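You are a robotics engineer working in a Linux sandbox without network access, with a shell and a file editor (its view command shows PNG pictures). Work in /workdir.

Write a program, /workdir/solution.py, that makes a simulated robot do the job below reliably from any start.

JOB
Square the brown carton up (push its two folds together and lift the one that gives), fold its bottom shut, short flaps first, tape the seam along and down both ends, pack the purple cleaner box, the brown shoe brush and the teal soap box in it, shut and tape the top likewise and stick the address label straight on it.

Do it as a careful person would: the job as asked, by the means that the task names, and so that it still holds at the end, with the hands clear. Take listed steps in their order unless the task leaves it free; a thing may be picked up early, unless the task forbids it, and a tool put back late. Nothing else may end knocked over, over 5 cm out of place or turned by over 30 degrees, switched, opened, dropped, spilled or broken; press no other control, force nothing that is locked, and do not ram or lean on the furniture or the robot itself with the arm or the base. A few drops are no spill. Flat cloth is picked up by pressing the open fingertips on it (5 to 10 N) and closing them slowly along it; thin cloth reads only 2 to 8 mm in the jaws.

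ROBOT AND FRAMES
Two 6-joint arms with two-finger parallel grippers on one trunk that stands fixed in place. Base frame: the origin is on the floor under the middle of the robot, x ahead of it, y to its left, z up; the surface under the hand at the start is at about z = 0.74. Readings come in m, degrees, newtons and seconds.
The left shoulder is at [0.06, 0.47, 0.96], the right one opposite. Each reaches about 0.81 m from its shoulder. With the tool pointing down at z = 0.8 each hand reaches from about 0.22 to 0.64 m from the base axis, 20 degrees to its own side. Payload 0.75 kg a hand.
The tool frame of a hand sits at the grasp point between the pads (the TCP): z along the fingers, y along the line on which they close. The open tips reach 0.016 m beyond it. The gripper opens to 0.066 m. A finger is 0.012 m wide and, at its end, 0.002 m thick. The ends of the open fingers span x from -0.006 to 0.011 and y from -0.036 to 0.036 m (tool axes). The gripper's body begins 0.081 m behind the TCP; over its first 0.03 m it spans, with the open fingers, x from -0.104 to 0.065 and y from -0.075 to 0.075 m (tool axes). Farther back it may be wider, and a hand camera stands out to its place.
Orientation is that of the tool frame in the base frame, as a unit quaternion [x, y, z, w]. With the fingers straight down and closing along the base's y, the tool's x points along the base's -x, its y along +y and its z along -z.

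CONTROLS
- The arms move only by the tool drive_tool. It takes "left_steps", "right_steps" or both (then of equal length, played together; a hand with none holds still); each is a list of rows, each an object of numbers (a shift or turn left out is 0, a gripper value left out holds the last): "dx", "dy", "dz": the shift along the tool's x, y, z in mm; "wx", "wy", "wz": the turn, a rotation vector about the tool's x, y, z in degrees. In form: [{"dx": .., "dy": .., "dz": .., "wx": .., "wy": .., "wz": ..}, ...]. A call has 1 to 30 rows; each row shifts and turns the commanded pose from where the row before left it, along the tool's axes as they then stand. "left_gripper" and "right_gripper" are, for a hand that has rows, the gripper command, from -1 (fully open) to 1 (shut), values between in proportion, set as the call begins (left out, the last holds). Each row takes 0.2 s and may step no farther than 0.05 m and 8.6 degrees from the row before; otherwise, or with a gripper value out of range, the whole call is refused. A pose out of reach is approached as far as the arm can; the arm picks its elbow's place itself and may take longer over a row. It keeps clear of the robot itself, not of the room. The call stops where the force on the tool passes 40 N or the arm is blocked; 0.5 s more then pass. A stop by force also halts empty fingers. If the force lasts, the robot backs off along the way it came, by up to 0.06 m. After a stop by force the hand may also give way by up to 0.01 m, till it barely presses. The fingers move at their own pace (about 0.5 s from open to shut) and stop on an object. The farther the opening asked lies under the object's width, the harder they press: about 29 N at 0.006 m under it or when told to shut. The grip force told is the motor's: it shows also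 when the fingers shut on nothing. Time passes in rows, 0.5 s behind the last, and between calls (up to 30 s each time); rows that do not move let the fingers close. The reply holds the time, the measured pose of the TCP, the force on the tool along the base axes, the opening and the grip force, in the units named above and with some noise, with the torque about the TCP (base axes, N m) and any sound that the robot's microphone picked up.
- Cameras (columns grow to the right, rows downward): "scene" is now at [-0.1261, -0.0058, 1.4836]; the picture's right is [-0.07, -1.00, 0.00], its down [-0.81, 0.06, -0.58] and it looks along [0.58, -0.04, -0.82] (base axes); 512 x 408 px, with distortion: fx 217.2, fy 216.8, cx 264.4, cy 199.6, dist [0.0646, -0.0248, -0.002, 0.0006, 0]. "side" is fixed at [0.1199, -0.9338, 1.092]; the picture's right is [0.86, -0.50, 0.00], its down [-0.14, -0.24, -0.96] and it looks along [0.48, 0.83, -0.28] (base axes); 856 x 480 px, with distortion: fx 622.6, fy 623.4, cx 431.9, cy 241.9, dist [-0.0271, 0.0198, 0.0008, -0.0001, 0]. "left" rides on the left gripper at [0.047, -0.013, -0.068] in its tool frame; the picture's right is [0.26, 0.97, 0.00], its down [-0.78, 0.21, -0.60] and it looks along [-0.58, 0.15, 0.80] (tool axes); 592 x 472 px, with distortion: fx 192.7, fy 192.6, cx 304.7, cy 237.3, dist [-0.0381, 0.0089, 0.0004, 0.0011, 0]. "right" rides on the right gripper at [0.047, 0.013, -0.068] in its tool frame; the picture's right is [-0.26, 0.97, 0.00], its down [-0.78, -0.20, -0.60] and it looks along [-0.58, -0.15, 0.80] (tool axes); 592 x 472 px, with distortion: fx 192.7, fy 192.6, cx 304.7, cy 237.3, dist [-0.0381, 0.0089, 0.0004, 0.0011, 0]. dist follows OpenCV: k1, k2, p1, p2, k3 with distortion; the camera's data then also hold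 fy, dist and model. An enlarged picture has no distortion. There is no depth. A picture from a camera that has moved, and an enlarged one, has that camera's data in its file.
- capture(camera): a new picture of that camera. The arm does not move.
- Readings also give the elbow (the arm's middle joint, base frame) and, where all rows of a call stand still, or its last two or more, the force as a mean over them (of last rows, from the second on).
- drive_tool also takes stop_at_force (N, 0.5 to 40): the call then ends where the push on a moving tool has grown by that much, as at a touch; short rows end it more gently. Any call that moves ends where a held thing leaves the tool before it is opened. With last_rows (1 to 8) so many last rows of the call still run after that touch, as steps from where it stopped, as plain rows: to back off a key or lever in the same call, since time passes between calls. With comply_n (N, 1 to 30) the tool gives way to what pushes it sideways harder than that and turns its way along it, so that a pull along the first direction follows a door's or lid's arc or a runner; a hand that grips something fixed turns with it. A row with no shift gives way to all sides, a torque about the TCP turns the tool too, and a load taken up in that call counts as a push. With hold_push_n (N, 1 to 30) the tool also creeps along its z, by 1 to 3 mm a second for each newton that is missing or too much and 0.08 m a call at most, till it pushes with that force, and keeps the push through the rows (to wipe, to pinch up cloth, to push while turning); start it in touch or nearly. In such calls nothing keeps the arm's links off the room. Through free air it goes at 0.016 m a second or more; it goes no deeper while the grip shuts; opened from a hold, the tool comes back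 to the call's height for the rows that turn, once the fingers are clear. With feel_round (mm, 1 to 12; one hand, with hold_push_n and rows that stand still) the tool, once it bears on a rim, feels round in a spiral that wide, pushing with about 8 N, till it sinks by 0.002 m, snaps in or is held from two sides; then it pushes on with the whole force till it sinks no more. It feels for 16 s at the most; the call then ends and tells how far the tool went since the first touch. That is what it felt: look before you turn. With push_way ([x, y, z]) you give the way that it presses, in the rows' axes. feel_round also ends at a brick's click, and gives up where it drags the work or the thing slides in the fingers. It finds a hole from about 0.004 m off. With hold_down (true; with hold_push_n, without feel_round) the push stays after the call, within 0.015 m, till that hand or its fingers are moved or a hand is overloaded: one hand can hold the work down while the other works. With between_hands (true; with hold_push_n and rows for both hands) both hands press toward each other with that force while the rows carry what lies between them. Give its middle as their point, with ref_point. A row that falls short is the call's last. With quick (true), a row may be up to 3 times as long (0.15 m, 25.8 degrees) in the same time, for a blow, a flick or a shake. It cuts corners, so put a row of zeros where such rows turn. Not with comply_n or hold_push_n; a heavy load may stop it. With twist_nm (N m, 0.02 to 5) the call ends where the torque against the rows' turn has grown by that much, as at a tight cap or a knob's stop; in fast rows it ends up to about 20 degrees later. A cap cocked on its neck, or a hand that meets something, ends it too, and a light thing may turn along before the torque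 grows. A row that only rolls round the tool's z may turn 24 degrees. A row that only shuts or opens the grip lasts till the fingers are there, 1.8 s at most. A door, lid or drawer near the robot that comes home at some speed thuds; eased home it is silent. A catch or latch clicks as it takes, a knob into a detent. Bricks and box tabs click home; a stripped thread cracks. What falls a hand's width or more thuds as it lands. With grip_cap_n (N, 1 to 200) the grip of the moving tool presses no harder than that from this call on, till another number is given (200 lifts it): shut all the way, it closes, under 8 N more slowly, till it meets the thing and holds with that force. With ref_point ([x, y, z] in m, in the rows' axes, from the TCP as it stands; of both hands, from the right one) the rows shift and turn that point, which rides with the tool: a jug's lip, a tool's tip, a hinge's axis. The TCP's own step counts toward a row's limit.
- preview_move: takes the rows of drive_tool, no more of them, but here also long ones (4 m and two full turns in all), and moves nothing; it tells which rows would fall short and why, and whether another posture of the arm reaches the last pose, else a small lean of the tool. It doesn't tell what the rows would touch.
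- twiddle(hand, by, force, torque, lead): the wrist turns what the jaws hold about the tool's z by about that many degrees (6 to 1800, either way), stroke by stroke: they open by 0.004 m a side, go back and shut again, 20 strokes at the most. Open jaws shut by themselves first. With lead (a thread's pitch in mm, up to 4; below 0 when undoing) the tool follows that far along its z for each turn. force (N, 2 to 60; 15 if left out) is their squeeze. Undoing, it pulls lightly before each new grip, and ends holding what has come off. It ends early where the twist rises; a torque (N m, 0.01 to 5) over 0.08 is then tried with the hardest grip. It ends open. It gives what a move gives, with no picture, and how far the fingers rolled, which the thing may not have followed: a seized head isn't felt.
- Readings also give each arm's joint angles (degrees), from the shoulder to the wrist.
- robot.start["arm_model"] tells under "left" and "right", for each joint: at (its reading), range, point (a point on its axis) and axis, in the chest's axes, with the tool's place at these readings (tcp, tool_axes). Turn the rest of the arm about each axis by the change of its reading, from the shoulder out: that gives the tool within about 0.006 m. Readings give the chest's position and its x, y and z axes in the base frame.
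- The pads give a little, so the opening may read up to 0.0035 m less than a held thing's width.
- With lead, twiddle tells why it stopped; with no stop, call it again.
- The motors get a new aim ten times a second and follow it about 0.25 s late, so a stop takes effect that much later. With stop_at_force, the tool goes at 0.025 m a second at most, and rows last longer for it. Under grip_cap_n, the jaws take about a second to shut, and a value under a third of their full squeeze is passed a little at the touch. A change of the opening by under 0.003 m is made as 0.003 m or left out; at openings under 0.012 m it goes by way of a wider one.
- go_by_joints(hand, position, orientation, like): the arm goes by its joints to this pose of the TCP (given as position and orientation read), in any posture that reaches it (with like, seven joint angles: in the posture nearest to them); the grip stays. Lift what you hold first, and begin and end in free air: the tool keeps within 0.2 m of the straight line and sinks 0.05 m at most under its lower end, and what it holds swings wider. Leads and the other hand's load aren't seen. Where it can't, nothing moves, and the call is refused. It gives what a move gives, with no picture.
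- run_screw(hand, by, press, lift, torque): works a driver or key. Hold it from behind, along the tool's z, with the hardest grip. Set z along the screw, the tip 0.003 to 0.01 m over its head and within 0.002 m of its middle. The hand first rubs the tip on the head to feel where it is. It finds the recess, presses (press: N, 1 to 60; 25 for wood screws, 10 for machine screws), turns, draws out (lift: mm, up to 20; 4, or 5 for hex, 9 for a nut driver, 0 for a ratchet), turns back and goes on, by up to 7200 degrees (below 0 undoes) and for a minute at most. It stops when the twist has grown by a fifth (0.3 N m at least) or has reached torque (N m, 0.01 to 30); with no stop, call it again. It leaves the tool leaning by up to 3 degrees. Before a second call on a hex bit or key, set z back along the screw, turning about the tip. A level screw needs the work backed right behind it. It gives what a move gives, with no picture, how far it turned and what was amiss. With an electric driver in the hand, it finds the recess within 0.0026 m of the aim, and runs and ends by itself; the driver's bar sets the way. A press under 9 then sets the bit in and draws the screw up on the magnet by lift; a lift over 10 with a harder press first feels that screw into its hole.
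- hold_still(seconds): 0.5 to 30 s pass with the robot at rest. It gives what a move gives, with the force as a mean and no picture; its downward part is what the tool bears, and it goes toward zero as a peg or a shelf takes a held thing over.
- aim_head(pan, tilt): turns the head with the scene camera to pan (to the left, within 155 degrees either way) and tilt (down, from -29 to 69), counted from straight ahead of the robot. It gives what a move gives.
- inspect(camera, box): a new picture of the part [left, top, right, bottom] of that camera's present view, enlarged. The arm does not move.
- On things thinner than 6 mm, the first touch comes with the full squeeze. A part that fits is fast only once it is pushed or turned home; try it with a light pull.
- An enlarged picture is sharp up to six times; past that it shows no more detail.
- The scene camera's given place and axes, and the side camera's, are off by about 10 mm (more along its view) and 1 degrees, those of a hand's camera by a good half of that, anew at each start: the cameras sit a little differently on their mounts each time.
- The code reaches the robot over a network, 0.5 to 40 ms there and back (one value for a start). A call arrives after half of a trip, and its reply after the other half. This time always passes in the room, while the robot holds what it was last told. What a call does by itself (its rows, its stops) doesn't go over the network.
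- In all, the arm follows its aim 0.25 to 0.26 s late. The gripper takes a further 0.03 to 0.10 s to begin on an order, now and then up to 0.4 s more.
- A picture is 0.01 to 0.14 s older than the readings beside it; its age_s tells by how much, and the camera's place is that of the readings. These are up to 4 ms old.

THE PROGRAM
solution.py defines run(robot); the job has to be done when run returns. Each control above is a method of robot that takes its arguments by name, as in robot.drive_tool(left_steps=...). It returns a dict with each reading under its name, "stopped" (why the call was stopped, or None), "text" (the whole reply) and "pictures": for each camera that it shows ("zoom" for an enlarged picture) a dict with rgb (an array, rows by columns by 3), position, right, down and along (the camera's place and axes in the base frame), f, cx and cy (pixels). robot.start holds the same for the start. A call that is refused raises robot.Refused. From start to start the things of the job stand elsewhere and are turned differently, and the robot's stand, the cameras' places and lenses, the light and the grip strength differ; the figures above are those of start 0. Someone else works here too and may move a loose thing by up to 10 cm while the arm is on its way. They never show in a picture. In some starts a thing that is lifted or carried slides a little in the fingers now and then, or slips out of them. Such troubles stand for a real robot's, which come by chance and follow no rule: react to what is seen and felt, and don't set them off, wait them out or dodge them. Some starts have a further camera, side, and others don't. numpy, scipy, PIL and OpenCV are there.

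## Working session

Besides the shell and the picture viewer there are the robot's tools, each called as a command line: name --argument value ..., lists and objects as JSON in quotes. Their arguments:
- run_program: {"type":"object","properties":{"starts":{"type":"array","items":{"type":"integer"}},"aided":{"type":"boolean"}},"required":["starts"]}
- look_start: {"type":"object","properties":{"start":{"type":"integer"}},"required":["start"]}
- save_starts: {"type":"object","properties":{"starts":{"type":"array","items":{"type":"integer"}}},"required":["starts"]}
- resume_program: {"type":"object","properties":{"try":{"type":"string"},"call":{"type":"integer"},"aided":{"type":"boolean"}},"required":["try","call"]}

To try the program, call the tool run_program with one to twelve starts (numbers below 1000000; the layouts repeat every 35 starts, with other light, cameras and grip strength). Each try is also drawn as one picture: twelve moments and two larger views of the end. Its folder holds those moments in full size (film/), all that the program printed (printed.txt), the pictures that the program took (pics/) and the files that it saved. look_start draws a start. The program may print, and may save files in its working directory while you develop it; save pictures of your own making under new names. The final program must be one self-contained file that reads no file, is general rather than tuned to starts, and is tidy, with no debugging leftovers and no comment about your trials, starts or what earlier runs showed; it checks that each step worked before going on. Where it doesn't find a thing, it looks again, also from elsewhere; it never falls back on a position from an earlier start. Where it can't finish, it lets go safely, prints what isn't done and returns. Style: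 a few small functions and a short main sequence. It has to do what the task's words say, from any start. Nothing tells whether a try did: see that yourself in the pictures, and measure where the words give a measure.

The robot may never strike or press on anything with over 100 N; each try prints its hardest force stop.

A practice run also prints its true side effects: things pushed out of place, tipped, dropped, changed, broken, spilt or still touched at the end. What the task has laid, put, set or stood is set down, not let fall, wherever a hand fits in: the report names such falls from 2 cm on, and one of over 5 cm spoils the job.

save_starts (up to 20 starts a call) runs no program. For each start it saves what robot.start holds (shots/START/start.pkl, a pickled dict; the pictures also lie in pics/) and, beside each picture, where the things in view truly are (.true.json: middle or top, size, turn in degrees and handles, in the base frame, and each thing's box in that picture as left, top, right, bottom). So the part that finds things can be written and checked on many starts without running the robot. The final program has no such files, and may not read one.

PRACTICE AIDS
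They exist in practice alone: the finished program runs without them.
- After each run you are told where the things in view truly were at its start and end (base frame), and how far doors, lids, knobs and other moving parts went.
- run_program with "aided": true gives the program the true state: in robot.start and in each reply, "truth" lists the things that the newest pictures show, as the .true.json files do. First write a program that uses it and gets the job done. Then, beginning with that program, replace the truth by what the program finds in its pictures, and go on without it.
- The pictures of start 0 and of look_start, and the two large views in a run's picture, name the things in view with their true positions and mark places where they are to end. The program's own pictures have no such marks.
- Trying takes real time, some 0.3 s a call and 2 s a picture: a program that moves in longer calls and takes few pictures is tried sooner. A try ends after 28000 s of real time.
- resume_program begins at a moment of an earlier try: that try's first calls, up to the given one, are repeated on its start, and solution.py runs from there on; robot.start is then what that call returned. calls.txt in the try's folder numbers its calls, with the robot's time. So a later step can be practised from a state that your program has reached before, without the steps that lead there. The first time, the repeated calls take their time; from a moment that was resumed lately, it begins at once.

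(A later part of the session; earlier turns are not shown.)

run_program --starts '[19,20,21,22,23,24,25,26,27,28,29,30]' --aided true

```text
start 19: the program ran to its end; ended at 790 s after 541 calls; force stops 0; side effects: none; picture: runs/086_start19/film.png
truly, at the start (base frame, m): brown carton middle [0.438, -0.195, 0.742], turned -90.0 degrees; purple cleaner box middle [0.38, 0.034, 0.761], turned 180.0 degrees; brown carton inside top [0.398, -0.195, 0.818], turned -90.0 degrees; brown shoe brush middle [0.417, -0.042, 0.756], turned 171.0 degrees; teal soap box middle [0.437, 0.128, 0.754], turned -14.0 degrees; address label middle [0.536, 0.03, 0.815], turned -90.0 degrees; brown carton back bottom flap middle [0.354, -0.345, 0.751], turned to 0.0 degrees (shut 90.0, open 0.0); brown carton back wall middle [0.438, -0.345, 0.751], turned to 178.0 degrees (shut 90.0, open 0.0); brown carton right bottom flap middle [0.358, -0.38, 0.744], turned to -0.0 degrees (shut 90.0, open 0.0); brown carton right wall middle [0.438, -0.38, 0.744], turned to 2.0 degrees (shut 90.0, open 0.0); brown carton front bottom flap middle [0.354, -0.195, 0.742], turned to 0.0 degrees (shut 90.0, open 0.0); brown carton left bottom flap middle [0.358, -0.16, 0.748], turned to 0.0 degrees (shut 90.0, open 0.0); brown carton back top flap middle [0.522, -0.345, 0.751], turned to 0.0 degrees (shut 90.0, open 0.0); brown carton left wall middle [0.438, -0.16, 0.748], turned to 2.0 degrees (shut 90.0, open 0.0); brown carton right top flap middle [0.518, -0.38, 0.744], turned to -0.0 degrees (shut 90.0, open 0.0); label feeder middle [0.574, 0.03, 0.777], turned -90.0 degrees
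truly, at the end (base frame, m): brown carton middle [0.337, -0.135, 0.787], turned 169.0 degrees; purple cleaner box middle [0.34, -0.106, 0.768], turned 170.0 degrees; brown carton inside top [0.352, -0.06, 0.748], turned 169.0 degrees; brown shoe brush middle [0.307, -0.032, 0.764], turned 168.0 degrees; teal soap box middle [0.413, -0.056, 0.761], turned -11.0 degrees; address label middle [0.343, -0.097, 0.835], turned -99.0 degrees; folded teal t-shirt middle [0.428, 0.363, 0.771], turned -89.0 degrees; folded teal t-shirt middle [0.431, 0.367, 0.75], turned -91.0 degrees; brown carton front top flap middle [0.344, -0.098, 0.833], turned to 89.9 degrees (shut 90.0, open 0.0); brown carton back top flap middle [0.356, -0.022, 0.833], turned to 90.1 degrees (shut 90.0, open 0.0); brown carton back wall middle [0.364, 0.016, 0.787], turned to 91.3 degrees (shut 90.0, open 0.0); brown carton right top flap middle [0.278, -0.045, 0.829], turned to 89.8 degrees (shut 90.0, open 0.0); brown carton left top flap middle [0.422, -0.075, 0.829], turned to 89.8 degrees (shut 90.0, open 0.0); red tape gun middle [0.455, -0.57, 0.769], turned 8.0 degrees; brown carton front bottom flap middle [0.344, -0.098, 0.742], turned to 90.0 degrees (shut 90.0, open 0.0); brown carton right wall middle [0.241, -0.038, 0.787], turned to 88.7 degrees (shut 90.0, open 0.0)
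truly, parts that move: brown carton back bottom flap turns from 90 (shut) to 0 (open) degrees: 0 at the start, -1.7 to 90.9 on the way, 90 at the end; brown carton back wall turns from 90 (shut) to 0 (open) degrees: 178 at the start, 45 to 178 on the way, 91.3 at the end; brown carton right bottom flap turns from 90 (shut) to 0 (open) degrees: -0 at the start, -12.5 to 158.9 on the way, 89.7 at the end; brown carton right wall turns from 90 (shut) to 0 (open) degrees: 2 at the start, 2 to 135 on the way, 88.7 at the end; brown carton front bottom flap turns from 90 (shut) to 0 (open) degrees: 0 at the start, -0.1 to 90.6 on the way, 90 at the end; brown carton left bottom flap turns from 90 (shut) to 0 (open) degrees: 0 at the start, -6.8 to 158.9 on the way, 89.7 at the end; brown carton back top flap turns from 90 (shut) to 0 (open) degrees: 0 at the start, -88.2 to 90.3 on the way, 90.1 at the end; brown carton left wall turns from 90 (shut) to 0 (open) degrees: 2 at the start, 2 to 135 on the way, 88.7 at the end

start 20: the program ran to its end; ended at 718 s after 507 calls; force stops 0; side effects: none; picture: runs/086_start20/film.png
truly, at the start (base frame, m): purple cleaner box middle [0.33, -0.074, 0.761], turned 64.0 degrees; brown carton inside top [0.462, -0.174, 0.818], turned -96.0 degrees; brown shoe brush middle [0.341, 0.095, 0.756], turned -93.0 degrees; teal soap box middle [0.453, 0.012, 0.754], turned 104.0 degrees; address label middle [0.554, 0.046, 0.815], turned -73.0 degrees; brown carton left bottom flap middle [0.426, -0.135, 0.748], turned to 0.0 degrees (shut 90.0, open 0.0); brown carton front bottom flap middle [0.418, -0.169, 0.742], turned to 0.0 degrees (shut 90.0, open 0.0); label feeder middle [0.59, 0.057, 0.777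], turned -73.0 degrees; brown carton back bottom flap middle [0.402, -0.318, 0.751], turned to 0.0 degrees (shut 90.0, open 0.0); brown carton left wall middle [0.505, -0.144, 0.748], turned to 2.0 degrees (shut 90.0, open 0.0); brown carton back wall middle [0.485, -0.327, 0.751], turned to 178.0 degrees (shut 90.0, open 0.0); brown carton left top flap middle [0.585, -0.152, 0.748], turned to 0.0 degrees (shut 90.0, open 0.0); brown carton front top flap middle [0.585, -0.188, 0.742], turned to 0.0 degrees (shut 90.0, open 0.0); brown carton back top flap middle [0.568, -0.337, 0.751], turned to 0.0 degrees (shut 90.0, open 0.0); folded teal t-shirt middle [0.428, 0.413, 0.771], turned -89.0 degrees; folded teal t-shirt middle [0.431, 0.417, 0.75], turned -91.0 degrees
truly, at the end (base frame, m): brown carton middle [0.324, -0.137, 0.861], turned -20.0 degrees; purple cleaner box middle [0.401, 0.593, 0.761], turned -180.0 degrees; brown carton inside top [0.35, -0.065, 0.901], turned -20.0 degrees; brown shoe brush middle [0.485, 0.266, 0.756], turned 2.0 degrees; teal soap box middle [0.561, 0.597, 0.754], turned 91.0 degrees; address label middle [0.554, 0.046, 0.815], turned -73.0 degrees; brown carton front bottom flap middle [0.337, -0.101, 0.907], turned to 90.1 degrees (shut 90.0, open 0.0); folded teal t-shirt middle [0.428, 0.413, 0.771], turned -89.0 degrees; brown carton right bottom flap middle [0.422, -0.09, 0.896], turned to 101.4 degrees (shut 90.0, open 0.0); brown carton back wall middle [0.378, 0.007, 0.861], turned to 90.8 degrees (shut 90.0, open 0.0); brown carton front top flap middle [0.324, -0.138, 0.778], turned to -0.7 degrees (shut 90.0, open 0.0); brown carton left bottom flap middle [0.282, -0.04, 0.898], turned to 97.8 degrees (shut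 90.0, open 0.0); brown carton back bottom flap middle [0.365, -0.029, 0.907], turned to 90.9 degrees (shut 90.0, open 0.0); folded teal t-shirt middle [0.431, 0.417, 0.75], turned -91.0 degrees; brown carton right wall middle [0.457, -0.103, 0.861], turned to 89.2 degrees (shut 90.0, open 0.0); brown carton left wall middle [0.246, -0.027, 0.861], turned to 89.2 degrees (shut 90.0, open 0.0)
truly, parts that move: brown carton left bottom flap turns from 90 (shut) to 0 (open) degrees: 0 at the start, -4.1 to 158.8 on the way, 97.8 at the end; brown carton front bottom flap turns from 90 (shut) to 0 (open) degrees: 0 at the start, -1.5 to 90.8 on the way, 90.1 at the end; brown carton back bottom flap turns from 90 (shut) to 0 (open) degrees: 0 at the start, -1.5 to 91.2 on the way, 90.9 at the end; brown carton left wall turns from 90 (shut) to 0 (open) degrees: 2 at the start, 2 to 135 on the way, 89.2 at the end; brown carton back wall turns from 90 (shut) to 0 (open) degrees: 178 at the start, 45 to 178 on the way, 90.8 at the end; brown carton left top flap turns from 90 (shut) to 0 (open) degrees: 0 at the start, 0 to 0 on the way, -0 at the end; brown carton front top flap turns from 90 (shut) to 0 (open) degrees: 0 at the start, -3.5 to 1.4 on the way, -0.7 at the end; brown carton back top flap turns from 90 (shut) to 0 (open) degrees: 0 at the start, -0.3 to 8.2 on the way, 1.3 at the end
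park: the jaws did not close on the thing
seal_bottom: no tape on the far end
seal_bottom: no tape on the far end
seal_bottom: no tape on the far end
seal_bottom: stopped in row 14 (right hand): the held thing left the tool; the commanded p
Not done: shut and tape the bottom; turn it over; open the top; pack the cleaner box; pack

start 21: the program ran to its end; ended at 816 s after 556 calls; force stops 0; side effects: none; picture: runs/086_start21/film.png
truly, at the start (base frame, m): brown carton middle [0.416, -0.056, 0.742], turned -104.0 degrees; purple cleaner box middle [0.285, 0.131, 0.761], turned 86.0 degrees; brown carton inside top [0.377, -0.046, 0.818], turned -104.0 degrees; brown shoe brush middle [0.441, 0.234, 0.756], turned 113.0 degrees; teal soap box middle [0.432, 0.114, 0.754], turned -93.0 degrees; address label middle [0.546, 0.143, 0.815], turned -108.0 degrees; brown carton back bottom flap middle [0.298, -0.181, 0.751], turned to 0.0 degrees (shut 90.0, open 0.0); brown carton front bottom flap middle [0.334, -0.035, 0.742], turned to 0.0 degrees (shut 90.0, open 0.0); brown carton left bottom flap middle [0.346, -0.002, 0.748], turned to 0.0 degrees (shut 90.0, open 0.0); brown carton back wall middle [0.379, -0.201, 0.751], turned to 178.0 degrees (shut 90.0, open 0.0); label feeder middle [0.582, 0.132, 0.777], turned -108.0 degrees; brown carton left wall middle [0.424, -0.022, 0.748], turned to 2.0 degrees (shut 90.0, open 0.0); folded teal t-shirt middle [0.428, 0.463, 0.771], turned -89.0 degrees; brown carton back top flap middle [0.461, -0.221, 0.751], turned to 0.0 degrees (shut 90.0, open 0.0); brown carton front top flap middle [0.497, -0.076, 0.742], turned to 0.0 degrees (shut 90.0, open 0.0); brown carton left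 top flap middle [0.502, -0.041, 0.748], turned to 0.0 degrees (shut 90.0, open 0.0)
truly, at the end (base frame, m): brown carton middle [0.343, -0.139, 0.787], turned 169.0 degrees; purple cleaner box middle [0.356, -0.111, 0.768], turned 173.0 degrees; brown carton inside top [0.359, -0.064, 0.748], turned 169.0 degrees; brown shoe brush middle [0.318, -0.034, 0.764], turned -14.0 degrees; teal soap box middle [0.42, -0.056, 0.761], turned 169.0 degrees; address label middle [0.352, -0.103, 0.836], turned -102.0 degrees; red tape gun middle [0.421, -0.44, 0.769], turned 14.0 degrees; brown carton front top flap middle [0.351, -0.102, 0.833], turned to 90.1 degrees (shut 90.0, open 0.0); folded teal t-shirt middle [0.428, 0.463, 0.771], turned -89.0 degrees; brown carton right top flap middle [0.286, -0.049, 0.829], turned to 89.8 degrees (shut 90.0, open 0.0); folded teal t-shirt middle [0.431, 0.467, 0.75], turned -91.0 degrees; brown carton back wall middle [0.372, 0.012, 0.787], turned to 90.7 degrees (shut 90.0, open 0.0); brown carton back top flap middle [0.365, -0.026, 0.833], turned to 90.1 degrees (shut 90.0, open 0.0); brown carton left top flap middle [0.43, -0.079, 0.829], turned to 89.8 degrees (shut 90.0, open 0.0); yellow knob middle [0.313, -0.632, 0.75], turned 90.0 degrees; brown carton front bottom flap middle [0.351, -0.102, 0.742], turned to 90.0 degrees (shut 90.0, open 0.0)
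truly, parts that move: brown carton back bottom flap turns from 90 (shut) to 0 (open) degrees: 0 at the start, -0.7 to 91.3 on the way, 90 at the end; brown carton front bottom flap turns from 90 (shut) to 0 (open) degrees: 0 at the start, -1.6 to 91.1 on the way, 90 at the end; brown carton left bottom flap turns from 90 (shut) to 0 (open) degrees: 0 at the start, -10 to 158.7 on the way, 89.7 at the end; brown carton back wall turns from 90 (shut) to 0 (open) degrees: 178 at the start, 45 to 178 on the way, 90.7 at the end; brown carton left wall turns from 90 (shut) to 0 (open) degrees: 2 at the start, 2 to 135 on the way, 89.3 at the end; brown carton back top flap turns from 90 (shut) to 0 (open) degrees: 0 at the start, -87.5 to 90.3 on the way, 90.1 at the end; brown carton front top flap turns from 90 (shut) to 0 (open) degrees: 0 at the start, -90 to 90.3 on the way, 90.1 at the end; brown carton left top flap turns from 90 (shut) to 0 (open) degrees: 0 at the start, -0.1 to 120.5 on the way, 89.8 at the end

start 22: the program ran to its end; ended at 842 s after 600 calls; force stops 0; side effects: none; picture: runs/086_start22/film.png
truly, at the start (base frame, m): brown carton middle [0.418, -0.253, 0.742], turned -94.0 degrees; purple cleaner box middle [0.32, -0.041, 0.761], turned -96.0 degrees; brown carton inside top [0.379, -0.251, 0.818], turned -94.0 degrees; brown shoe brush middle [0.452, -0.056, 0.756], turned -54.0 degrees; teal soap box middle [0.448, 0.081, 0.754], turned 78.0 degrees; address label middle [0.545, 0.013, 0.815], turned -89.0 degrees; brown carton back wall middle [0.408, -0.403, 0.751], turned to 178.0 degrees (shut 90.0, open 0.0); brown carton back bottom flap middle [0.325, -0.397, 0.751], turned to 0.0 degrees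 (shut 90.0, open 0.0); brown carton back top flap middle [0.492, -0.409, 0.751], turned to 0.0 degrees (shut 90.0, open 0.0); brown carton front bottom flap middle [0.335, -0.248, 0.742], turned to 0.0 degrees (shut 90.0, open 0.0); brown carton left wall middle [0.421, -0.218, 0.748], turned to 2.0 degrees (shut 90.0, open 0.0); brown carton left bottom flap middle [0.341, -0.213, 0.748], turned to 0.0 degrees (shut 90.0, open 0.0); brown carton front top flap middle [0.502, -0.259, 0.742], turned to 0.0 degrees (shut 90.0, open 0.0); brown carton left top flap middle [0.5, -0.224, 0.748], turned to 0.0 degrees (shut 90.0, open 0.0); folded teal t-shirt middle [0.428, 0.313, 0.771], turned -89.0 degrees; folded teal t-shirt middle [0.431, 0.317, 0.75], turned -91.0 degrees
truly, at the end (base frame, m): brown carton middle [0.332, -0.134, 0.787], turned 166.0 degrees; purple cleaner box middle [0.34, -0.103, 0.768], turned -13.0 degrees; brown carton inside top [0.351, -0.06, 0.748], turned 166.0 degrees; brown shoe brush middle [0.31, -0.03, 0.764], turned -13.0 degrees; teal soap box middle [0.411, -0.056, 0.761], turned 166.0 degrees; address label middle [0.342, -0.094, 0.835], turned -102.0 degrees; folded teal t-shirt middle [0.428, 0.313, 0.771], turned -89.0 degrees; folded teal t-shirt middle [0.431, 0.317, 0.75], turned -91.0 degrees; brown carton front top flap middle [0.341, -0.097, 0.833], turned to 90.1 degrees (shut 90.0, open 0.0); brown carton back top flap middle [0.358, -0.021, 0.833], turned to 90.1 degrees (shut 90.0, open 0.0); brown carton back wall middle [0.367, 0.016, 0.787], turned to 90.9 degrees (shut 90.0, open 0.0); brown carton left top flap middle [0.421, -0.077, 0.829], turned to 89.8 degrees (shut 90.0, open 0.0); brown carton right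 top flap middle [0.278, -0.041, 0.829], turned to 89.8 degrees (shut 90.0, open 0.0); brown carton front bottom flap middle [0.341, -0.097, 0.742], turned to 90.0 degrees (shut 90.0, open 0.0); brown carton right wall middle [0.241, -0.032, 0.787], turned to 89.1 degrees (shut 90.0, open 0.0); brown carton left wall middle [0.458, -0.086, 0.787], turned to 89.1 degrees (shut 90.0, open 0.0)
truly, parts that move: brown carton back wall turns from 90 (shut) to 0 (open) degrees: 178 at the start, 45 to 178 on the way, 90.9 at the end; brown carton back bottom flap turns from 90 (shut) to 0 (open) degrees: 0 at the start, -2.2 to 91.4 on the way, 90 at the end; brown carton back top flap turns from 90 (shut) to 0 (open) degrees: 0 at the start, -87.9 to 90.3 on the way, 90.1 at the end; brown carton front bottom flap turns from 90 (shut) to 0 (open) degrees: 0 at the start, 0 to 91 on the way, 90 at the end; brown carton left wall turns from 90 (shut) to 0 (open) degrees: 2 at the start, 2 to 135 on the way, 89.1 at the end; brown carton left bottom flap turns from 90 (shut) to 0 (open) degrees: 0 at the start, -9 to 158.7 on the way, 89.7 at the end; brown carton front top flap turns from 90 (shut) to 0 (open) degrees: 0 at the start, -88.5 to 90.3 on the way, 90.1 at the end; brown carton left top flap turns from 90 (shut) to 0 (open) degrees: 0 at the start, 0 to 119.6 on the way, 89.8 at the end

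start 23: the program ran to its end; ended at 836 s after 591 calls; force stops 0; side effects: none; picture: runs/086_start23/film.png
truly, at the start (base frame, m): brown carton middle [0.441, -0.16, 0.742], turned -123.0 degrees; purple cleaner box middle [0.291, 0.064, 0.761], turned 94.0 degrees; brown carton inside top [0.408, -0.139, 0.818], turned -123.0 degrees; brown shoe brush middle [0.358, 0.088, 0.756], turned -84.0 degrees; teal soap box middle [0.446, 0.093, 0.754], turned -95.0 degrees; address label middle [0.547, 0.098, 0.815], turned -110.0 degrees; brown carton back bottom flap middle [0.29, -0.241, 0.751], turned to 0.0 degrees (shut 90.0, open 0.0); brown carton back wall middle [0.36, -0.286, 0.751], turned to 178.0 degrees (shut 90.0, open 0.0); brown carton right bottom flap middle [0.274, -0.273, 0.744], turned to -0.0 degrees (shut 90.0, open 0.0); brown carton front bottom flap middle [0.371, -0.115, 0.742], turned to 0.0 degrees (shut 90.0, open 0.0); brown carton back top flap middle [0.431, -0.332, 0.751], turned to 0.0 degrees (shut 90.0, open 0.0); brown carton left bottom flap middle [0.393, -0.088, 0.748], turned to 0.0 degrees (shut 90.0, open 0.0); brown carton left wall middle [0.46, -0.131, 0.748], turned to 2.0 degrees (shut 90.0, open 0.0); brown carton front top flap middle [0.512, -0.206, 0.742], turned to 0.0 degrees (shut 90.0, open 0.0); brown carton left top flap middle [0.527, -0.174, 0.748], turned to 0.0 degrees (shut 90.0, open 0.0); label feeder middle [0.583, 0.085, 0.777], turned -110.0 degrees
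truly, at the end (base frame, m): brown carton middle [0.341, -0.142, 0.787], turned 172.0 degrees; purple cleaner box middle [0.345, -0.113, 0.768], turned 174.0 degrees; brown carton inside top [0.351, -0.066, 0.748], turned 172.0 degrees; brown shoe brush middle [0.305, -0.042, 0.764], turned -8.0 degrees; teal soap box middle [0.406, -0.056, 0.761], turned -7.0 degrees; address label middle [0.347, -0.096, 0.835], turned -97.0 degrees; folded teal t-shirt middle [0.428, 0.413, 0.771], turned -89.0 degrees; brown carton front top flap middle [0.346, -0.104, 0.833], turned to 90.1 degrees (shut 90.0, open 0.0); folded teal t-shirt middle [0.431, 0.417, 0.75], turned -91.0 degrees; brown carton right top flap middle [0.277, -0.055, 0.829], turned to 89.8 degrees (shut 90.0, open 0.0); brown carton back wall middle [0.359, 0.011, 0.787], turned to 91.1 degrees (shut 90.0, open 0.0); brown carton back top flap middle [0.354, -0.027, 0.833], turned to 90.1 degrees (shut 90.0, open 0.0); red tape gun middle [0.481, -0.514, 0.769], turned 18.0 degrees; brown carton left top flap middle [0.423, -0.076, 0.829], turned to 89.8 degrees (shut 90.0, open 0.0); brown carton front bottom flap middle [0.346, -0.104, 0.742], turned to 90.0 degrees (shut 90.0, open 0.0); brown carton right wall middle [0.239, -0.05, 0.787], turned to 88.9 degrees (shut 90.0, open 0.0)
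truly, parts that move: brown carton back bottom flap turns from 90 (shut) to 0 (open) degrees: 0 at the start, -1.9 to 90.5 on the way, 90 at the end; brown carton back wall turns from 90 (shut) to 0 (open) degrees: 178 at the start, 45 to 178 on the way, 91.1 at the end; brown carton right bottom flap turns from 90 (shut) to 0 (open) degrees: -0 at the start, -8.9 to 158.3 on the way, 89.7 at the end; brown carton front bottom flap turns from 90 (shut) to 0 (open) degrees: 0 at the start, -0.7 to 90.5 on the way, 90 at the end; brown carton back top flap turns from 90 (shut) to 0 (open) degrees: 0 at the start, -89 to 90.3 on the way, 90.1 at the end; brown carton left bottom flap turns from 90 (shut) to 0 (open) degrees: 0 at the start, -9.3 to 159 on the way, 89.7 at the end; brown carton left wall turns from 90 (shut) to 0 (open) degrees: 2 at the start, 2 to 135 on the way, 88.9 at the end; brown carton front top flap turns from 90 (shut) to 0 (open) degrees: 0 at the start, -87.8 to 90.3 on the way, 90.1 at the end
park: the jaws did not close on the thing
park: stopped in row 7 (left hand): the held thing left the tool; the commanded pose is no

start 24: the program ran to its end; ended at 1270 s after 927 calls; force stops 0; side effects: none; picture: runs/086_start24/film.png
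truly, at the start (base frame, m): purple cleaner box middle [0.358, 0.135, 0.761], turned -88.0 degrees; brown carton inside top [0.448, -0.095, 0.818], turned -90.0 degrees; brown shoe brush middle [0.417, 0.094, 0.756], turned 91.0 degrees; teal soap box middle [0.495, 0.154, 0.754], turned 94.0 degrees; address label middle [0.586, 0.13, 0.815], turned -90.0 degrees; brown carton front bottom flap middle [0.404, -0.095, 0.742], turned to 0.0 degrees (shut 90.0, open 0.0); brown carton left bottom flap middle [0.408, -0.06, 0.748], turned to 0.0 degrees (shut 90.0, open 0.0); brown carton back bottom flap middle [0.404, -0.245, 0.751], turned to 0.0 degrees (shut 90.0, open 0.0); brown carton left wall middle [0.488, -0.06, 0.748], turned to 2.0 degrees (shut 90.0, open 0.0); brown carton back wall middle [0.488, -0.245, 0.751], turned to 178.0 degrees (shut 90.0, open 0.0); label feeder middle [0.624, 0.13, 0.777], turned -90.0 degrees; brown carton left top flap middle [0.568, -0.06, 0.748], turned to 0.0 degrees (shut 90.0, open 0.0); brown carton front top flap middle [0.572, -0.095, 0.742], turned to 0.0 degrees (shut 90.0, open 0.0); brown carton back top flap middle [0.572, -0.245, 0.751], turned to 0.0 degrees (shut 90.0, open 0.0); folded teal t-shirt middle [0.478, 0.463, 0.771], turned -89.0 degrees; folded teal t-shirt middle [0.481, 0.467, 0.75], turned -91.0 degrees
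truly, at the end (base frame, m): brown carton middle [0.382, -0.099, 0.787], turned 170.0 degrees; purple cleaner box middle [0.392, -0.073, 0.768], turned 171.0 degrees; brown carton inside top [0.395, -0.024, 0.748], turned 170.0 degrees; brown shoe brush middle [0.35, 0.002, 0.764], turned 171.0 degrees; teal soap box middle [0.452, -0.019, 0.761], turned 171.0 degrees; address label middle [0.388, -0.061, 0.835], turned -98.0 degrees; brown carton back top flap middle [0.399, 0.015, 0.833], turned to 89.9 degrees (shut 90.0, open 0.0); brown carton right top flap middle [0.321, -0.011, 0.829], turned to 89.7 degrees (shut 90.0, open 0.0); brown carton back wall middle [0.405, 0.052, 0.788], turned to 91.0 degrees (shut 90.0, open 0.0); folded teal t-shirt middle [0.478, 0.463, 0.771], turned -89.0 degrees; brown carton front top flap middle [0.388, -0.062, 0.833], turned to 89.9 degrees (shut 90.0, open 0.0); brown carton right wall middle [0.283, -0.005, 0.788], turned to 89.0 degrees (shut 90.0, open 0.0); red tape gun middle [0.5, -0.476, 0.769], turned 11.0 degrees; folded teal t-shirt middle [0.481, 0.467, 0.75], turned -91.0 degrees; yellow knob middle [0.363, -0.632, 0.75], turned 90.0 degrees; brown carton right bottom flap middle [0.321, -0.011, 0.746], turned to 89.7 degrees (shut 90.0, open 0.0)
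truly, parts that move: brown carton front bottom flap turns from 90 (shut) to 0 (open) degrees: 0 at the start, -1.8 to 90.6 on the way, 89.9 at the end; brown carton left bottom flap turns from 90 (shut) to 0 (open) degrees: 0 at the start, -7.2 to 158.5 on the way, 89.7 at the end; brown carton back bottom flap turns from 90 (shut) to 0 (open) degrees: 0 at the start, -0.7 to 90.8 on the way, 89.9 at the end; brown carton left wall turns from 90 (shut) to 0 (open) degrees: 2 at the start, 2 to 135 on the way, 89 at the end; brown carton back wall turns from 90 (shut) to 0 (open) degrees: 178 at the start, 45 to 178 on the way, 91 at the end; brown carton left top flap turns from 90 (shut) to 0 (open) degrees: 0 at the start, 0 to 118.3 on the way, 89.7 at the end; brown carton front top flap turns from 90 (shut) to 0 (open) degrees: 0 at the start, -87.6 to 90.3 on the way, 89.9 at the end; brown carton back top flap turns from 90 (shut) to 0 (open) degrees: 0 at the start, -84.5 to 90.3 on the way, 89.9 at the end
seal_bottom: no tape on the near end
seal_bottom: no tape on the near end
seal_top: no tape on the far end

start 25: the program ran to its end; ended at 786 s after 532 calls; force stops 0; side effects: none; picture: runs/086_start25/film.png
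truly, at the start (base frame, m): purple cleaner box middle [0.336, 0.174, 0.761], turned 64.0 degrees; brown carton inside top [0.398, -0.145, 0.818], turned -90.0 degrees; brown shoe brush middle [0.381, 0.035, 0.756], turned -77.0 degrees; teal soap box middle [0.457, 0.182, 0.754], turned -155.0 degrees; address label middle [0.536, 0.08, 0.815], turned -90.0 degrees; brown carton left bottom flap middle [0.358, -0.11, 0.748], turned to 0.0 degrees (shut 90.0, open 0.0); brown carton front bottom flap middle [0.354, -0.145, 0.742], turned to 0.0 degrees (shut 90.0, open 0.0); brown carton left wall middle [0.438, -0.11, 0.748], turned to 2.0 degrees (shut 90.0, open 0.0); brown carton back bottom flap middle [0.354, -0.295, 0.751], turned to 0.0 degrees (shut 90.0, open 0.0); brown carton left top flap middle [0.518, -0.11, 0.748], turned to 0.0 degrees (shut 90.0, open 0.0); brown carton back wall middle [0.438, -0.295, 0.751], turned to 178.0 degrees (shut 90.0, open 0.0); brown carton front top flap middle [0.522, -0.145, 0.742], turned to 0.0 degrees (shut 90.0, open 0.0); brown carton back top flap middle [0.522, -0.295, 0.751], turned to 0.0 degrees (shut 90.0, open 0.0); label feeder middle [0.574, 0.08, 0.777], turned -90.0 degrees
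truly, at the end (base frame, m): brown carton middle [0.331, -0.112, 0.787], turned 168.0 degrees; purple cleaner box middle [0.341, -0.085, 0.768], turned 168.0 degrees; brown carton inside top [0.347, -0.036, 0.748], turned 168.0 degrees; brown shoe brush middle [0.31, -0.014, 0.763], turned -12.0 degrees; teal soap box middle [0.406, -0.034, 0.761], turned 171.0 degrees; address label middle [0.34, -0.073, 0.836], turned -100.0 degrees; folded teal t-shirt middle [0.428, 0.413, 0.771], turned -89.0 degrees; brown carton front top flap middle [0.339, -0.074, 0.833], turned to 90.1 degrees (shut 90.0, open 0.0); folded teal t-shirt middle [0.431, 0.417, 0.75], turned -91.0 degrees; brown carton back top flap middle [0.352, 0.002, 0.833], turned to 90.0 degrees (shut 90.0, open 0.0); brown carton back wall middle [0.36, 0.04, 0.787], turned to 91.1 degrees (shut 90.0, open 0.0); red tape gun middle [0.448, -0.528, 0.769], turned 11.0 degrees; brown carton right top flap middle [0.273, -0.021, 0.829], turned to 89.8 degrees (shut 90.0, open 0.0); brown carton left top flap middle [0.418, -0.051, 0.829], turned to 89.8 degrees (shut 90.0, open 0.0); brown carton right wall middle [0.236, -0.013, 0.787], turned to 88.9 degrees (shut 90.0, open 0.0); brown carton front bottom flap middle [0.339, -0.074, 0.742], turned to 90.0 degrees (shut 90.0, open 0.0)
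truly, parts that move: brown carton left bottom flap turns from 90 (shut) to 0 (open) degrees: 0 at the start, -7.9 to 158.6 on the way, 89.7 at the end; brown carton front bottom flap turns from 90 (shut) to 0 (open) degrees: 0 at the start, -1.5 to 90.5 on the way, 90 at the end; brown carton left wall turns from 90 (shut) to 0 (open) degrees: 2 at the start, 2 to 135 on the way, 88.9 at the end; brown carton back bottom flap turns from 90 (shut) to 0 (open) degrees: 0 at the start, -1.5 to 90.5 on the way, 90 at the end; brown carton left top flap turns from 90 (shut) to 0 (open) degrees: 0 at the start, 0 to 117.6 on the way, 89.8 at the end; brown carton back wall turns from 90 (shut) to 0 (open) degrees: 178 at the start, 45 to 178 on the way, 91.1 at the end; brown carton front top flap turns from 90 (shut) to 0 (open) degrees: 0 at the start, -88.2 to 90.3 on the way, 90.1 at the end; brown carton back top flap turns from 90 (shut) to 0 (open) degrees: 0 at the start, -82.4 to 90.3 on the way, 90 at the end

start 26: the program ran to its end; ended at 842 s after 588 calls; force stops 0; side effects: none; picture: runs/086_start26/film.png
truly, at the start (base frame, m): purple cleaner box middle [0.339, 0.146, 0.761], turned 82.0 degrees; brown carton inside top [0.467, -0.1, 0.818], turned -96.0 degrees; brown shoe brush middle [0.408, 0.107, 0.756], turned 89.0 degrees; teal soap box middle [0.486, 0.123, 0.754], turned -96.0 degrees; address label middle [0.59, 0.159, 0.815], turned -111.0 degrees; label feeder middle [0.625, 0.146, 0.777], turned -111.0 degrees; brown carton front bottom flap middle [0.423, -0.095, 0.742], turned to 0.0 degrees (shut 90.0, open 0.0); brown carton left bottom flap middle [0.431, -0.061, 0.748], turned to 0.0 degrees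 (shut 90.0, open 0.0); brown carton back bottom flap middle [0.407, -0.244, 0.751], turned to 0.0 degrees (shut 90.0, open 0.0); brown carton right bottom flap middle [0.407, -0.28, 0.744], turned to -0.0 degrees (shut 90.0, open 0.0); brown carton left wall middle [0.51, -0.069, 0.748], turned to 2.0 degrees (shut 90.0, open 0.0); brown carton back wall middle [0.491, -0.253, 0.751], turned to 178.0 degrees (shut 90.0, open 0.0); folded teal t-shirt middle [0.478, 0.463, 0.771], turned -89.0 degrees; brown carton right wall middle [0.487, -0.288, 0.744], turned to 2.0 degrees (shut 90.0, open 0.0); folded teal t-shirt middle [0.481, 0.467, 0.75], turned -91.0 degrees; brown carton left top flap middle [0.59, -0.078, 0.748], turned to 0.0 degrees (shut 90.0, open 0.0)
truly, at the end (base frame, m): brown carton middle [0.376, -0.105, 0.787], turned 168.0 degrees; purple cleaner box middle [0.382, -0.076, 0.768], turned 168.0 degrees; brown carton inside top [0.392, -0.03, 0.748], turned 168.0 degrees; brown shoe brush middle [0.351, -0.003, 0.764], turned 169.0 degrees; teal soap box middle [0.457, -0.028, 0.761], turned 167.0 degrees; address label middle [0.38, -0.072, 0.835], turned -101.0 degrees; brown carton back top flap middle [0.398, 0.008, 0.833], turned to 90.1 degrees (shut 90.0, open 0.0); brown carton right top flap middle [0.319, -0.014, 0.829], turned to 89.8 degrees (shut 90.0, open 0.0); brown carton back wall middle [0.405, 0.046, 0.787], turned to 91.0 degrees (shut 90.0, open 0.0); brown carton front top flap middle [0.384, -0.068, 0.833], turned to 90.0 degrees (shut 90.0, open 0.0); brown carton right wall middle [0.281, -0.007, 0.787], turned to 89.0 degrees (shut 90.0, open 0.0); red tape gun middle [0.507, -0.471, 0.769], turned 20.0 degrees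; folded teal t-shirt middle [0.478, 0.463, 0.771], turned -89.0 degrees; folded teal t-shirt middle [0.481, 0.467, 0.75], turned -91.0 degrees; yellow knob middle [0.363, -0.632, 0.75], turned 90.0 degrees; brown carton right bottom flap middle [0.319, -0.014, 0.745], turned to 89.7 degrees (shut 90.0, open 0.0)
truly, parts that move: brown carton front bottom flap turns from 90 (shut) to 0 (open) degrees: 0 at the start, -1.5 to 90.7 on the way, 90 at the end; brown carton left bottom flap turns from 90 (shut) to 0 (open) degrees: 0 at the start, -9.5 to 158.9 on the way, 89.7 at the end; brown carton back bottom flap turns from 90 (shut) to 0 (open) degrees: 0 at the start, -1.5 to 90.9 on the way, 90 at the end; brown carton right bottom flap turns from 90 (shut) to 0 (open) degrees: -0 at the start, -9.3 to 158.3 on the way, 89.7 at the end; brown carton left wall turns from 90 (shut) to 0 (open) degrees: 2 at the start, 2 to 135 on the way, 89 at the end; brown carton back wall turns from 90 (shut) to 0 (open) degrees: 178 at the start, 45 to 178 on the way, 91 at the end; brown carton right wall turns from 90 (shut) to 0 (open) degrees: 2 at the start, 2 to 135 on the way, 89 at the end; brown carton left top flap turns from 90 (shut) to 0 (open) degrees: 0 at the start, 0 to 119.7 on the way, 89.8 at the end

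start 27: the program ran to its end; ended at 768 s after 554 calls; force stops 0; side effects: none; picture: runs/086_start27/film.png
truly, at the start (base frame, m): brown carton middle [0.433, -0.01, 0.742], turned -108.0 degrees; purple cleaner box middle [0.31, 0.199, 0.761], turned -75.0 degrees; brown carton inside top [0.396, 0.002, 0.818], turned -108.0 degrees; brown shoe brush middle [0.433, 0.253, 0.756], turned -6.0 degrees; teal soap box middle [0.48, 0.169, 0.754], turned 97.0 degrees; address label middle [0.566, 0.18, 0.815], turned -78.0 degrees; brown carton back bottom flap middle [0.307, -0.127, 0.751], turned to 0.0 degrees (shut 90.0, open 0.0); brown carton back wall middle [0.387, -0.153, 0.751], turned to 178.0 degrees (shut 90.0, open 0.0); brown carton front bottom flap middle [0.354, 0.016, 0.742], turned to 0.0 degrees (shut 90.0, open 0.0); brown carton left bottom flap middle [0.368, 0.048, 0.748], turned to 0.0 degrees (shut 90.0, open 0.0); brown carton right bottom flap middle [0.3, -0.161, 0.744], turned to -0.0 degrees (shut 90.0, open 0.0); brown carton left wall middle [0.444, 0.023, 0.748], turned to 2.0 degrees (shut 90.0, open 0.0); label feeder middle [0.603, 0.188, 0.777], turned -78.0 degrees; brown carton back top flap middle [0.467, -0.179, 0.751], turned to 0.0 degrees (shut 90.0, open 0.0); brown carton front top flap middle [0.513, -0.036, 0.742], turned to 0.0 degrees (shut 90.0, open 0.0); brown carton left top flap middle [0.52, -0.001, 0.748], turned to 0.0 degrees (shut 90.0, open 0.0)
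truly, at the end (base frame, m): brown carton middle [0.324, -0.138, 0.787], turned 162.0 degrees; purple cleaner box middle [0.336, -0.11, 0.768], turned -16.0 degrees; brown carton inside top [0.347, -0.064, 0.748], turned 162.0 degrees; brown shoe brush middle [0.313, -0.033, 0.764], turned -18.0 degrees; teal soap box middle [0.401, -0.062, 0.761], turned 163.0 degrees; address label middle [0.336, -0.101, 0.835], turned -105.0 degrees; brown carton front top flap middle [0.336, -0.101, 0.833], turned to 90.1 degrees (shut 90.0, open 0.0); red tape gun middle [0.479, -0.394, 0.769], turned -2.0 degrees; yellow knob middle [0.313, -0.582, 0.75], turned 90.0 degrees; brown carton left top flap middle [0.416, -0.087, 0.829], turned to 89.8 degrees (shut 90.0, open 0.0); brown carton back top flap middle [0.356, -0.027, 0.833], turned to 90.2 degrees (shut 90.0, open 0.0); brown carton back wall middle [0.368, 0.01, 0.787], turned to 91.3 degrees (shut 90.0, open 0.0); folded teal t-shirt middle [0.428, 0.513, 0.771], turned -89.0 degrees; brown carton right top flap middle [0.276, -0.041, 0.829], turned to 89.8 degrees (shut 90.0, open 0.0); red toe brush middle [0.404, -0.635, 0.786], turned -90.0 degrees; brown carton front bottom flap middle [0.336, -0.101, 0.742], turned to 90.0 degrees (shut 90.0, open 0.0)
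truly, parts that move: brown carton back bottom flap turns from 90 (shut) to 0 (open) degrees: 0 at the start, -1.7 to 90.6 on the way, 90 at the end; brown carton back wall turns from 90 (shut) to 0 (open) degrees: 178 at the start, 45 to 178 on the way, 91.3 at the end; brown carton front bottom flap turns from 90 (shut) to 0 (open) degrees: 0 at the start, -1.7 to 90.6 on the way, 90 at the end; brown carton left bottom flap turns from 90 (shut) to 0 (open) degrees: 0 at the start, -8.7 to 159.2 on the way, 89.7 at the end; brown carton right bottom flap turns from 90 (shut) to 0 (open) degrees: -0 at the start, -6.3 to 158.8 on the way, 89.7 at the end; brown carton left wall turns from 90 (shut) to 0 (open) degrees: 2 at the start, 2 to 135 on the way, 88.7 at the end; brown carton back top flap turns from 90 (shut) to 0 (open) degrees: 0 at the start, -87.1 to 90.3 on the way, 90.2 at the end; brown carton front top flap turns from 90 (shut) to 0 (open) degrees: 0 at the start, -85.5 to 90.3 on the way, 90.1 at the end
pack: the jaws did not close on the thing

start 28: the program ran to its end; ended at 852 s after 589 calls; force stops 0; side effects: none; picture: runs/086_start28/film.png
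truly, at the start (base frame, m): purple cleaner box middle [0.32, 0.111, 0.761], turned 95.0 degrees; brown carton inside top [0.448, -0.195, 0.818], turned -90.0 degrees; brown shoe brush middle [0.413, 0.121, 0.756], turned 126.0 degrees; teal soap box middle [0.502, 0.067, 0.754], turned 90.0 degrees; address label middle [0.586, 0.03, 0.815], turned -90.0 degrees; brown carton left bottom flap middle [0.408, -0.16, 0.748], turned to 0.0 degrees (shut 90.0, open 0.0); brown carton front bottom flap middle [0.404, -0.195, 0.742], turned to 0.0 degrees (shut 90.0, open 0.0); brown carton left wall middle [0.488, -0.16, 0.748], turned to 2.0 degrees (shut 90.0, open 0.0); brown carton back bottom flap middle [0.404, -0.345, 0.751], turned to 0.0 degrees (shut 90.0, open 0.0); brown carton back wall middle [0.488, -0.345, 0.751], turned to 178.0 degrees (shut 90.0, open 0.0); brown carton left top flap middle [0.568, -0.16, 0.748], turned to 0.0 degrees (shut 90.0, open 0.0); brown carton right bottom flap middle [0.408, -0.38, 0.744], turned to -0.0 degrees (shut 90.0, open 0.0); brown carton front top flap middle [0.572, -0.195, 0.742], turned to 0.0 degrees (shut 90.0, open 0.0); brown carton right wall middle [0.488, -0.38, 0.744], turned to 2.0 degrees (shut 90.0, open 0.0); brown carton back top flap middle [0.572, -0.345, 0.751], turned to 0.0 degrees (shut 90.0, open 0.0); brown carton right top flap middle [0.568, -0.38, 0.744], turned to -0.0 degrees (shut 90.0, open 0.0)
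truly, at the end (base frame, m): brown carton middle [0.374, -0.118, 0.787], turned 161.0 degrees; purple cleaner box middle [0.388, -0.09, 0.768], turned 160.0 degrees; brown carton inside top [0.399, -0.045, 0.748], turned 161.0 degrees; brown shoe brush middle [0.367, -0.013, 0.764], turned 159.0 degrees; teal soap box middle [0.472, -0.055, 0.761], turned 159.0 degrees; address label middle [0.391, -0.081, 0.836], turned -107.0 degrees; folded teal t-shirt middle [0.478, 0.363, 0.771], turned -89.0 degrees; folded teal t-shirt middle [0.481, 0.367, 0.75], turned -91.0 degrees; brown carton front top flap middle [0.386, -0.082, 0.833], turned to 90.0 degrees (shut 90.0, open 0.0); brown carton right top flap middle [0.329, -0.021, 0.829], turned to 89.8 degrees (shut 90.0, open 0.0); brown carton back top flap middle [0.411, -0.009, 0.833], turned to 90.1 degrees (shut 90.0, open 0.0); brown carton back wall middle [0.424, 0.028, 0.787], turned to 90.3 degrees (shut 90.0, open 0.0); brown carton right wall middle [0.293, -0.008, 0.787], turned to 89.7 degrees (shut 90.0, open 0.0); brown carton left top flap middle [0.468, -0.069, 0.829], turned to 89.8 degrees (shut 90.0, open 0.0); red tape gun middle [0.499, -0.577, 0.769], turned 10.0 degrees; brown carton front bottom flap middle [0.386, -0.082, 0.742], turned to 90.0 degrees (shut 90.0, open 0.0)
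truly, parts that move: brown carton left bottom flap turns from 90 (shut) to 0 (open) degrees: 0 at the start, -9.5 to 159.1 on the way, 89.7 at the end; brown carton front bottom flap turns from 90 (shut) to 0 (open) degrees: 0 at the start, -1.5 to 90.8 on the way, 90 at the end; brown carton left wall turns from 90 (shut) to 0 (open) degrees: 2 at the start, 2 to 135 on the way, 89.7 at the end; brown carton back bottom flap turns from 90 (shut) to 0 (open) degrees: 0 at the start, -1.5 to 90.9 on the way, 90 at the end; brown carton back wall turns from 90 (shut) to 0 (open) degrees: 178 at the start, 45 to 178 on the way, 90.3 at the end; brown carton left top flap turns from 90 (shut) to 0 (open) degrees: 0 at the start, 0 to 120.4 on the way, 89.8 at the end; brown carton right bottom flap turns from 90 (shut) to 0 (open) degrees: -0 at the start, -14.4 to 158.9 on the way, 89.7 at the end; brown carton front top flap turns from 90 (shut) to 0 (open) degrees: 0 at the start, -86.7 to 90.3 on the way, 90 at the end
stand_up: a pose is out of reach
pack: there is no room for the hand round the cleaner box
pack: there is no room for the hand round the cleaner box

start 29: the program ran to its end; ended at 882 s after 609 calls; force stops 0; side effects: none; picture: runs/086_start29/film.png
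truly, at the start (base frame, m): purple cleaner box middle [0.362, -0.054, 0.761], turned -115.0 degrees; brown carton inside top [0.474, -0.161, 0.818], turned -94.0 degrees; brown shoe brush middle [0.6, 0.13, 0.756], turned 1.0 degrees; teal soap box middle [0.448, 0.076, 0.754], turned -83.0 degrees; address label middle [0.567, 0.031, 0.815], turned -89.0 degrees; brown carton back bottom flap middle [0.419, -0.307, 0.751], turned to 0.0 degrees (shut 90.0, open 0.0); brown carton front bottom flap middle [0.429, -0.158, 0.742], turned to 0.0 degrees (shut 90.0, open 0.0); brown carton left bottom flap middle [0.436, -0.123, 0.748], turned to 0.0 degrees (shut 90.0, open 0.0); brown carton back wall middle [0.502, -0.313, 0.751], turned to 178.0 degrees (shut 90.0, open 0.0); brown carton left wall middle [0.516, -0.129, 0.748], turned to 2.0 degrees (shut 90.0, open 0.0); brown carton back top flap middle [0.586, -0.319, 0.751], turned to 0.0 degrees (shut 90.0, open 0.0); brown carton left top flap middle [0.595, -0.134, 0.748], turned to 0.0 degrees (shut 90.0, open 0.0); brown carton front top flap middle [0.597, -0.17, 0.742], turned to 0.0 degrees (shut 90.0, open 0.0); label feeder middle [0.605, 0.032, 0.777], turned -89.0 degrees; folded teal t-shirt middle [0.478, 0.363, 0.771], turned -89.0 degrees; red tape gun middle [0.484, -0.498, 0.769], turned 14.0 degrees
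truly, at the end (base frame, m): brown carton middle [0.364, -0.143, 0.787], turned 168.0 degrees; purple cleaner box middle [0.363, -0.11, 0.768], turned -10.0 degrees; brown carton inside top [0.381, -0.068, 0.748], turned 168.0 degrees; brown shoe brush middle [0.342, -0.048, 0.764], turned -13.0 degrees; teal soap box middle [0.434, -0.062, 0.761], turned -11.0 degrees; address label middle [0.372, -0.106, 0.835], turned -101.0 degrees; brown carton front top flap middle [0.372, -0.106, 0.833], turned to 90.1 degrees (shut 90.0, open 0.0); folded teal t-shirt middle [0.478, 0.363, 0.771], turned -89.0 degrees; folded teal t-shirt middle [0.481, 0.367, 0.75], turned -91.0 degrees; red tape gun middle [0.477, -0.493, 0.769], turned 16.0 degrees; brown carton right top flap middle [0.308, -0.051, 0.829], turned to 89.8 degrees (shut 90.0, open 0.0); brown carton left top flap middle [0.451, -0.084, 0.829], turned to 89.8 degrees (shut 90.0, open 0.0); brown carton back top flap middle [0.386, -0.03, 0.833], turned to 90.0 degrees (shut 90.0, open 0.0); brown carton back wall middle [0.395, 0.008, 0.787], turned to 91.0 degrees (shut 90.0, open 0.0); brown carton front bottom flap middle [0.372, -0.106, 0.742], turned to 90.0 degrees (shut 90.0, open 0.0); brown carton right wall middle [0.27, -0.044, 0.787], turned to 89.0 degrees (shut 90.0, open 0.0)
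truly, parts that move: brown carton back bottom flap turns from 90 (shut) to 0 (open) degrees: 0 at the start, -1.8 to 90.5 on the way, 90 at the end; brown carton front bottom flap turns from 90 (shut) to 0 (open) degrees: 0 at the start, -1.5 to 90.5 on the way, 90 at the end; brown carton left bottom flap turns from 90 (shut) to 0 (open) degrees: 0 at the start, -6.1 to 158.1 on the way, 89.7 at the end; brown carton back wall turns from 90 (shut) to 0 (open) degrees: 178 at the start, 45 to 178 on the way, 91 at the end; brown carton left wall turns from 90 (shut) to 0 (open) degrees: 2 at the start, 2 to 135 on the way, 89 at the end; brown carton back top flap turns from 90 (shut) to 0 (open) degrees: 0 at the start, -79.8 to 90.3 on the way, 90 at the end; brown carton left top flap turns from 90 (shut) to 0 (open) degrees: 0 at the start, 0 to 120.6 on the way, 89.8 at the end; brown carton front top flap turns from 90 (shut) to 0 (open) degrees: 0 at the start, -87.1 to 90.3 on the way, 90.1 at the end
seal_top: stopped in row 6 (right hand): the held thing left the tool; the commanded pose

start 30: the program ran to its end; ended at 803 s after 562 calls; force stops 0; side effects: none; picture: runs/086_start30/film.png
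truly, at the start (base frame, m): brown carton middle [0.438, -0.195, 0.742], turned -90.0 degrees; purple cleaner box middle [0.308, 0.035, 0.761], turned -88.0 degrees; brown carton inside top [0.398, -0.195, 0.818], turned -90.0 degrees; brown shoe brush middle [0.381, 0.03, 0.756], turned -93.0 degrees; teal soap box middle [0.453, 0.02, 0.754], turned -95.0 degrees; address label middle [0.536, 0.03, 0.815], turned -90.0 degrees; brown carton front bottom flap middle [0.354, -0.195, 0.742], turned to 0.0 degrees (shut 90.0, open 0.0); brown carton back bottom flap middle [0.354, -0.345, 0.751], turned to 0.0 degrees (shut 90.0, open 0.0); brown carton left bottom flap middle [0.358, -0.16, 0.748], turned to 0.0 degrees (shut 90.0, open 0.0); brown carton back wall middle [0.438, -0.345, 0.751], turned to 178.0 degrees (shut 90.0, open 0.0); brown carton left wall middle [0.438, -0.16, 0.748], turned to 2.0 degrees (shut 90.0, open 0.0); brown carton right bottom flap middle [0.358, -0.38, 0.744], turned to -0.0 degrees (shut 90.0, open 0.0); brown carton front top flap middle [0.522, -0.195, 0.742], turned to 0.0 degrees (shut 90.0, open 0.0); brown carton back top flap middle [0.522, -0.345, 0.751], turned to 0.0 degrees (shut 90.0, open 0.0); brown carton left top flap middle [0.518, -0.16, 0.748], turned to 0.0 degrees (shut 90.0, open 0.0); red tape gun middle [0.447, -0.576, 0.769], turned 10.0 degrees
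truly, at the end (base frame, m): brown carton middle [0.326, -0.138, 0.787], turned 168.0 degrees; purple cleaner box middle [0.34, -0.109, 0.768], turned -13.0 degrees; brown carton inside top [0.343, -0.063, 0.748], turned 168.0 degrees; brown shoe brush middle [0.298, -0.036, 0.764], turned -13.0 degrees; teal soap box middle [0.398, -0.056, 0.761], turned -11.0 degrees; address label middle [0.336, -0.096, 0.836], turned -101.0 degrees; folded teal t-shirt middle [0.428, 0.363, 0.771], turned -89.0 degrees; brown carton front top flap middle [0.334, -0.1, 0.833], turned to 90.0 degrees (shut 90.0, open 0.0); folded teal t-shirt middle [0.431, 0.367, 0.75], turned -91.0 degrees; brown carton left top flap middle [0.413, -0.079, 0.829], turned to 89.7 degrees (shut 90.0, open 0.0); brown carton right top flap middle [0.269, -0.046, 0.829], turned to 89.7 degrees (shut 90.0, open 0.0); brown carton back top flap middle [0.348, -0.024, 0.833], turned to 89.9 degrees (shut 90.0, open 0.0); brown carton back wall middle [0.357, 0.013, 0.787], turned to 91.0 degrees (shut 90.0, open 0.0); red tape gun middle [0.44, -0.575, 0.769], turned 11.0 degrees; brown carton front bottom flap middle [0.334, -0.1, 0.742], turned to 90.0 degrees (shut 90.0, open 0.0); brown carton left wall middle [0.451, -0.086, 0.787], turned to 89.0 degrees (shut 90.0, open 0.0)
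truly, parts that move: brown carton front bottom flap turns from 90 (shut) to 0 (open) degrees: 0 at the start, -1.5 to 90.5 on the way, 90 at the end; brown carton back bottom flap turns from 90 (shut) to 0 (open) degrees: 0 at the start, -2.5 to 90.5 on the way, 90 at the end; brown carton left bottom flap turns from 90 (shut) to 0 (open) degrees: 0 at the start, -8.7 to 159 on the way, 89.7 at the end; brown carton back wall turns from 90 (shut) to 0 (open) degrees: 178 at the start, 45 to 178 on the way, 91 at the end; brown carton left wall turns from 90 (shut) to 0 (open) degrees: 2 at the start, 2 to 135 on the way, 89 at the end; brown carton right bottom flap turns from 90 (shut) to 0 (open) degrees: -0 at the start, -7.6 to 158.2 on the way, 89.7 at the end; brown carton front top flap turns from 90 (shut) to 0 (open) degrees: 0 at the start, -86.6 to 90.3 on the way, 90 at the end; brown carton back top flap turns from 90 (shut) to 0 (open) degrees: 0 at the start, -81.5 to 90.3 on the way, 89.9 at the end
```

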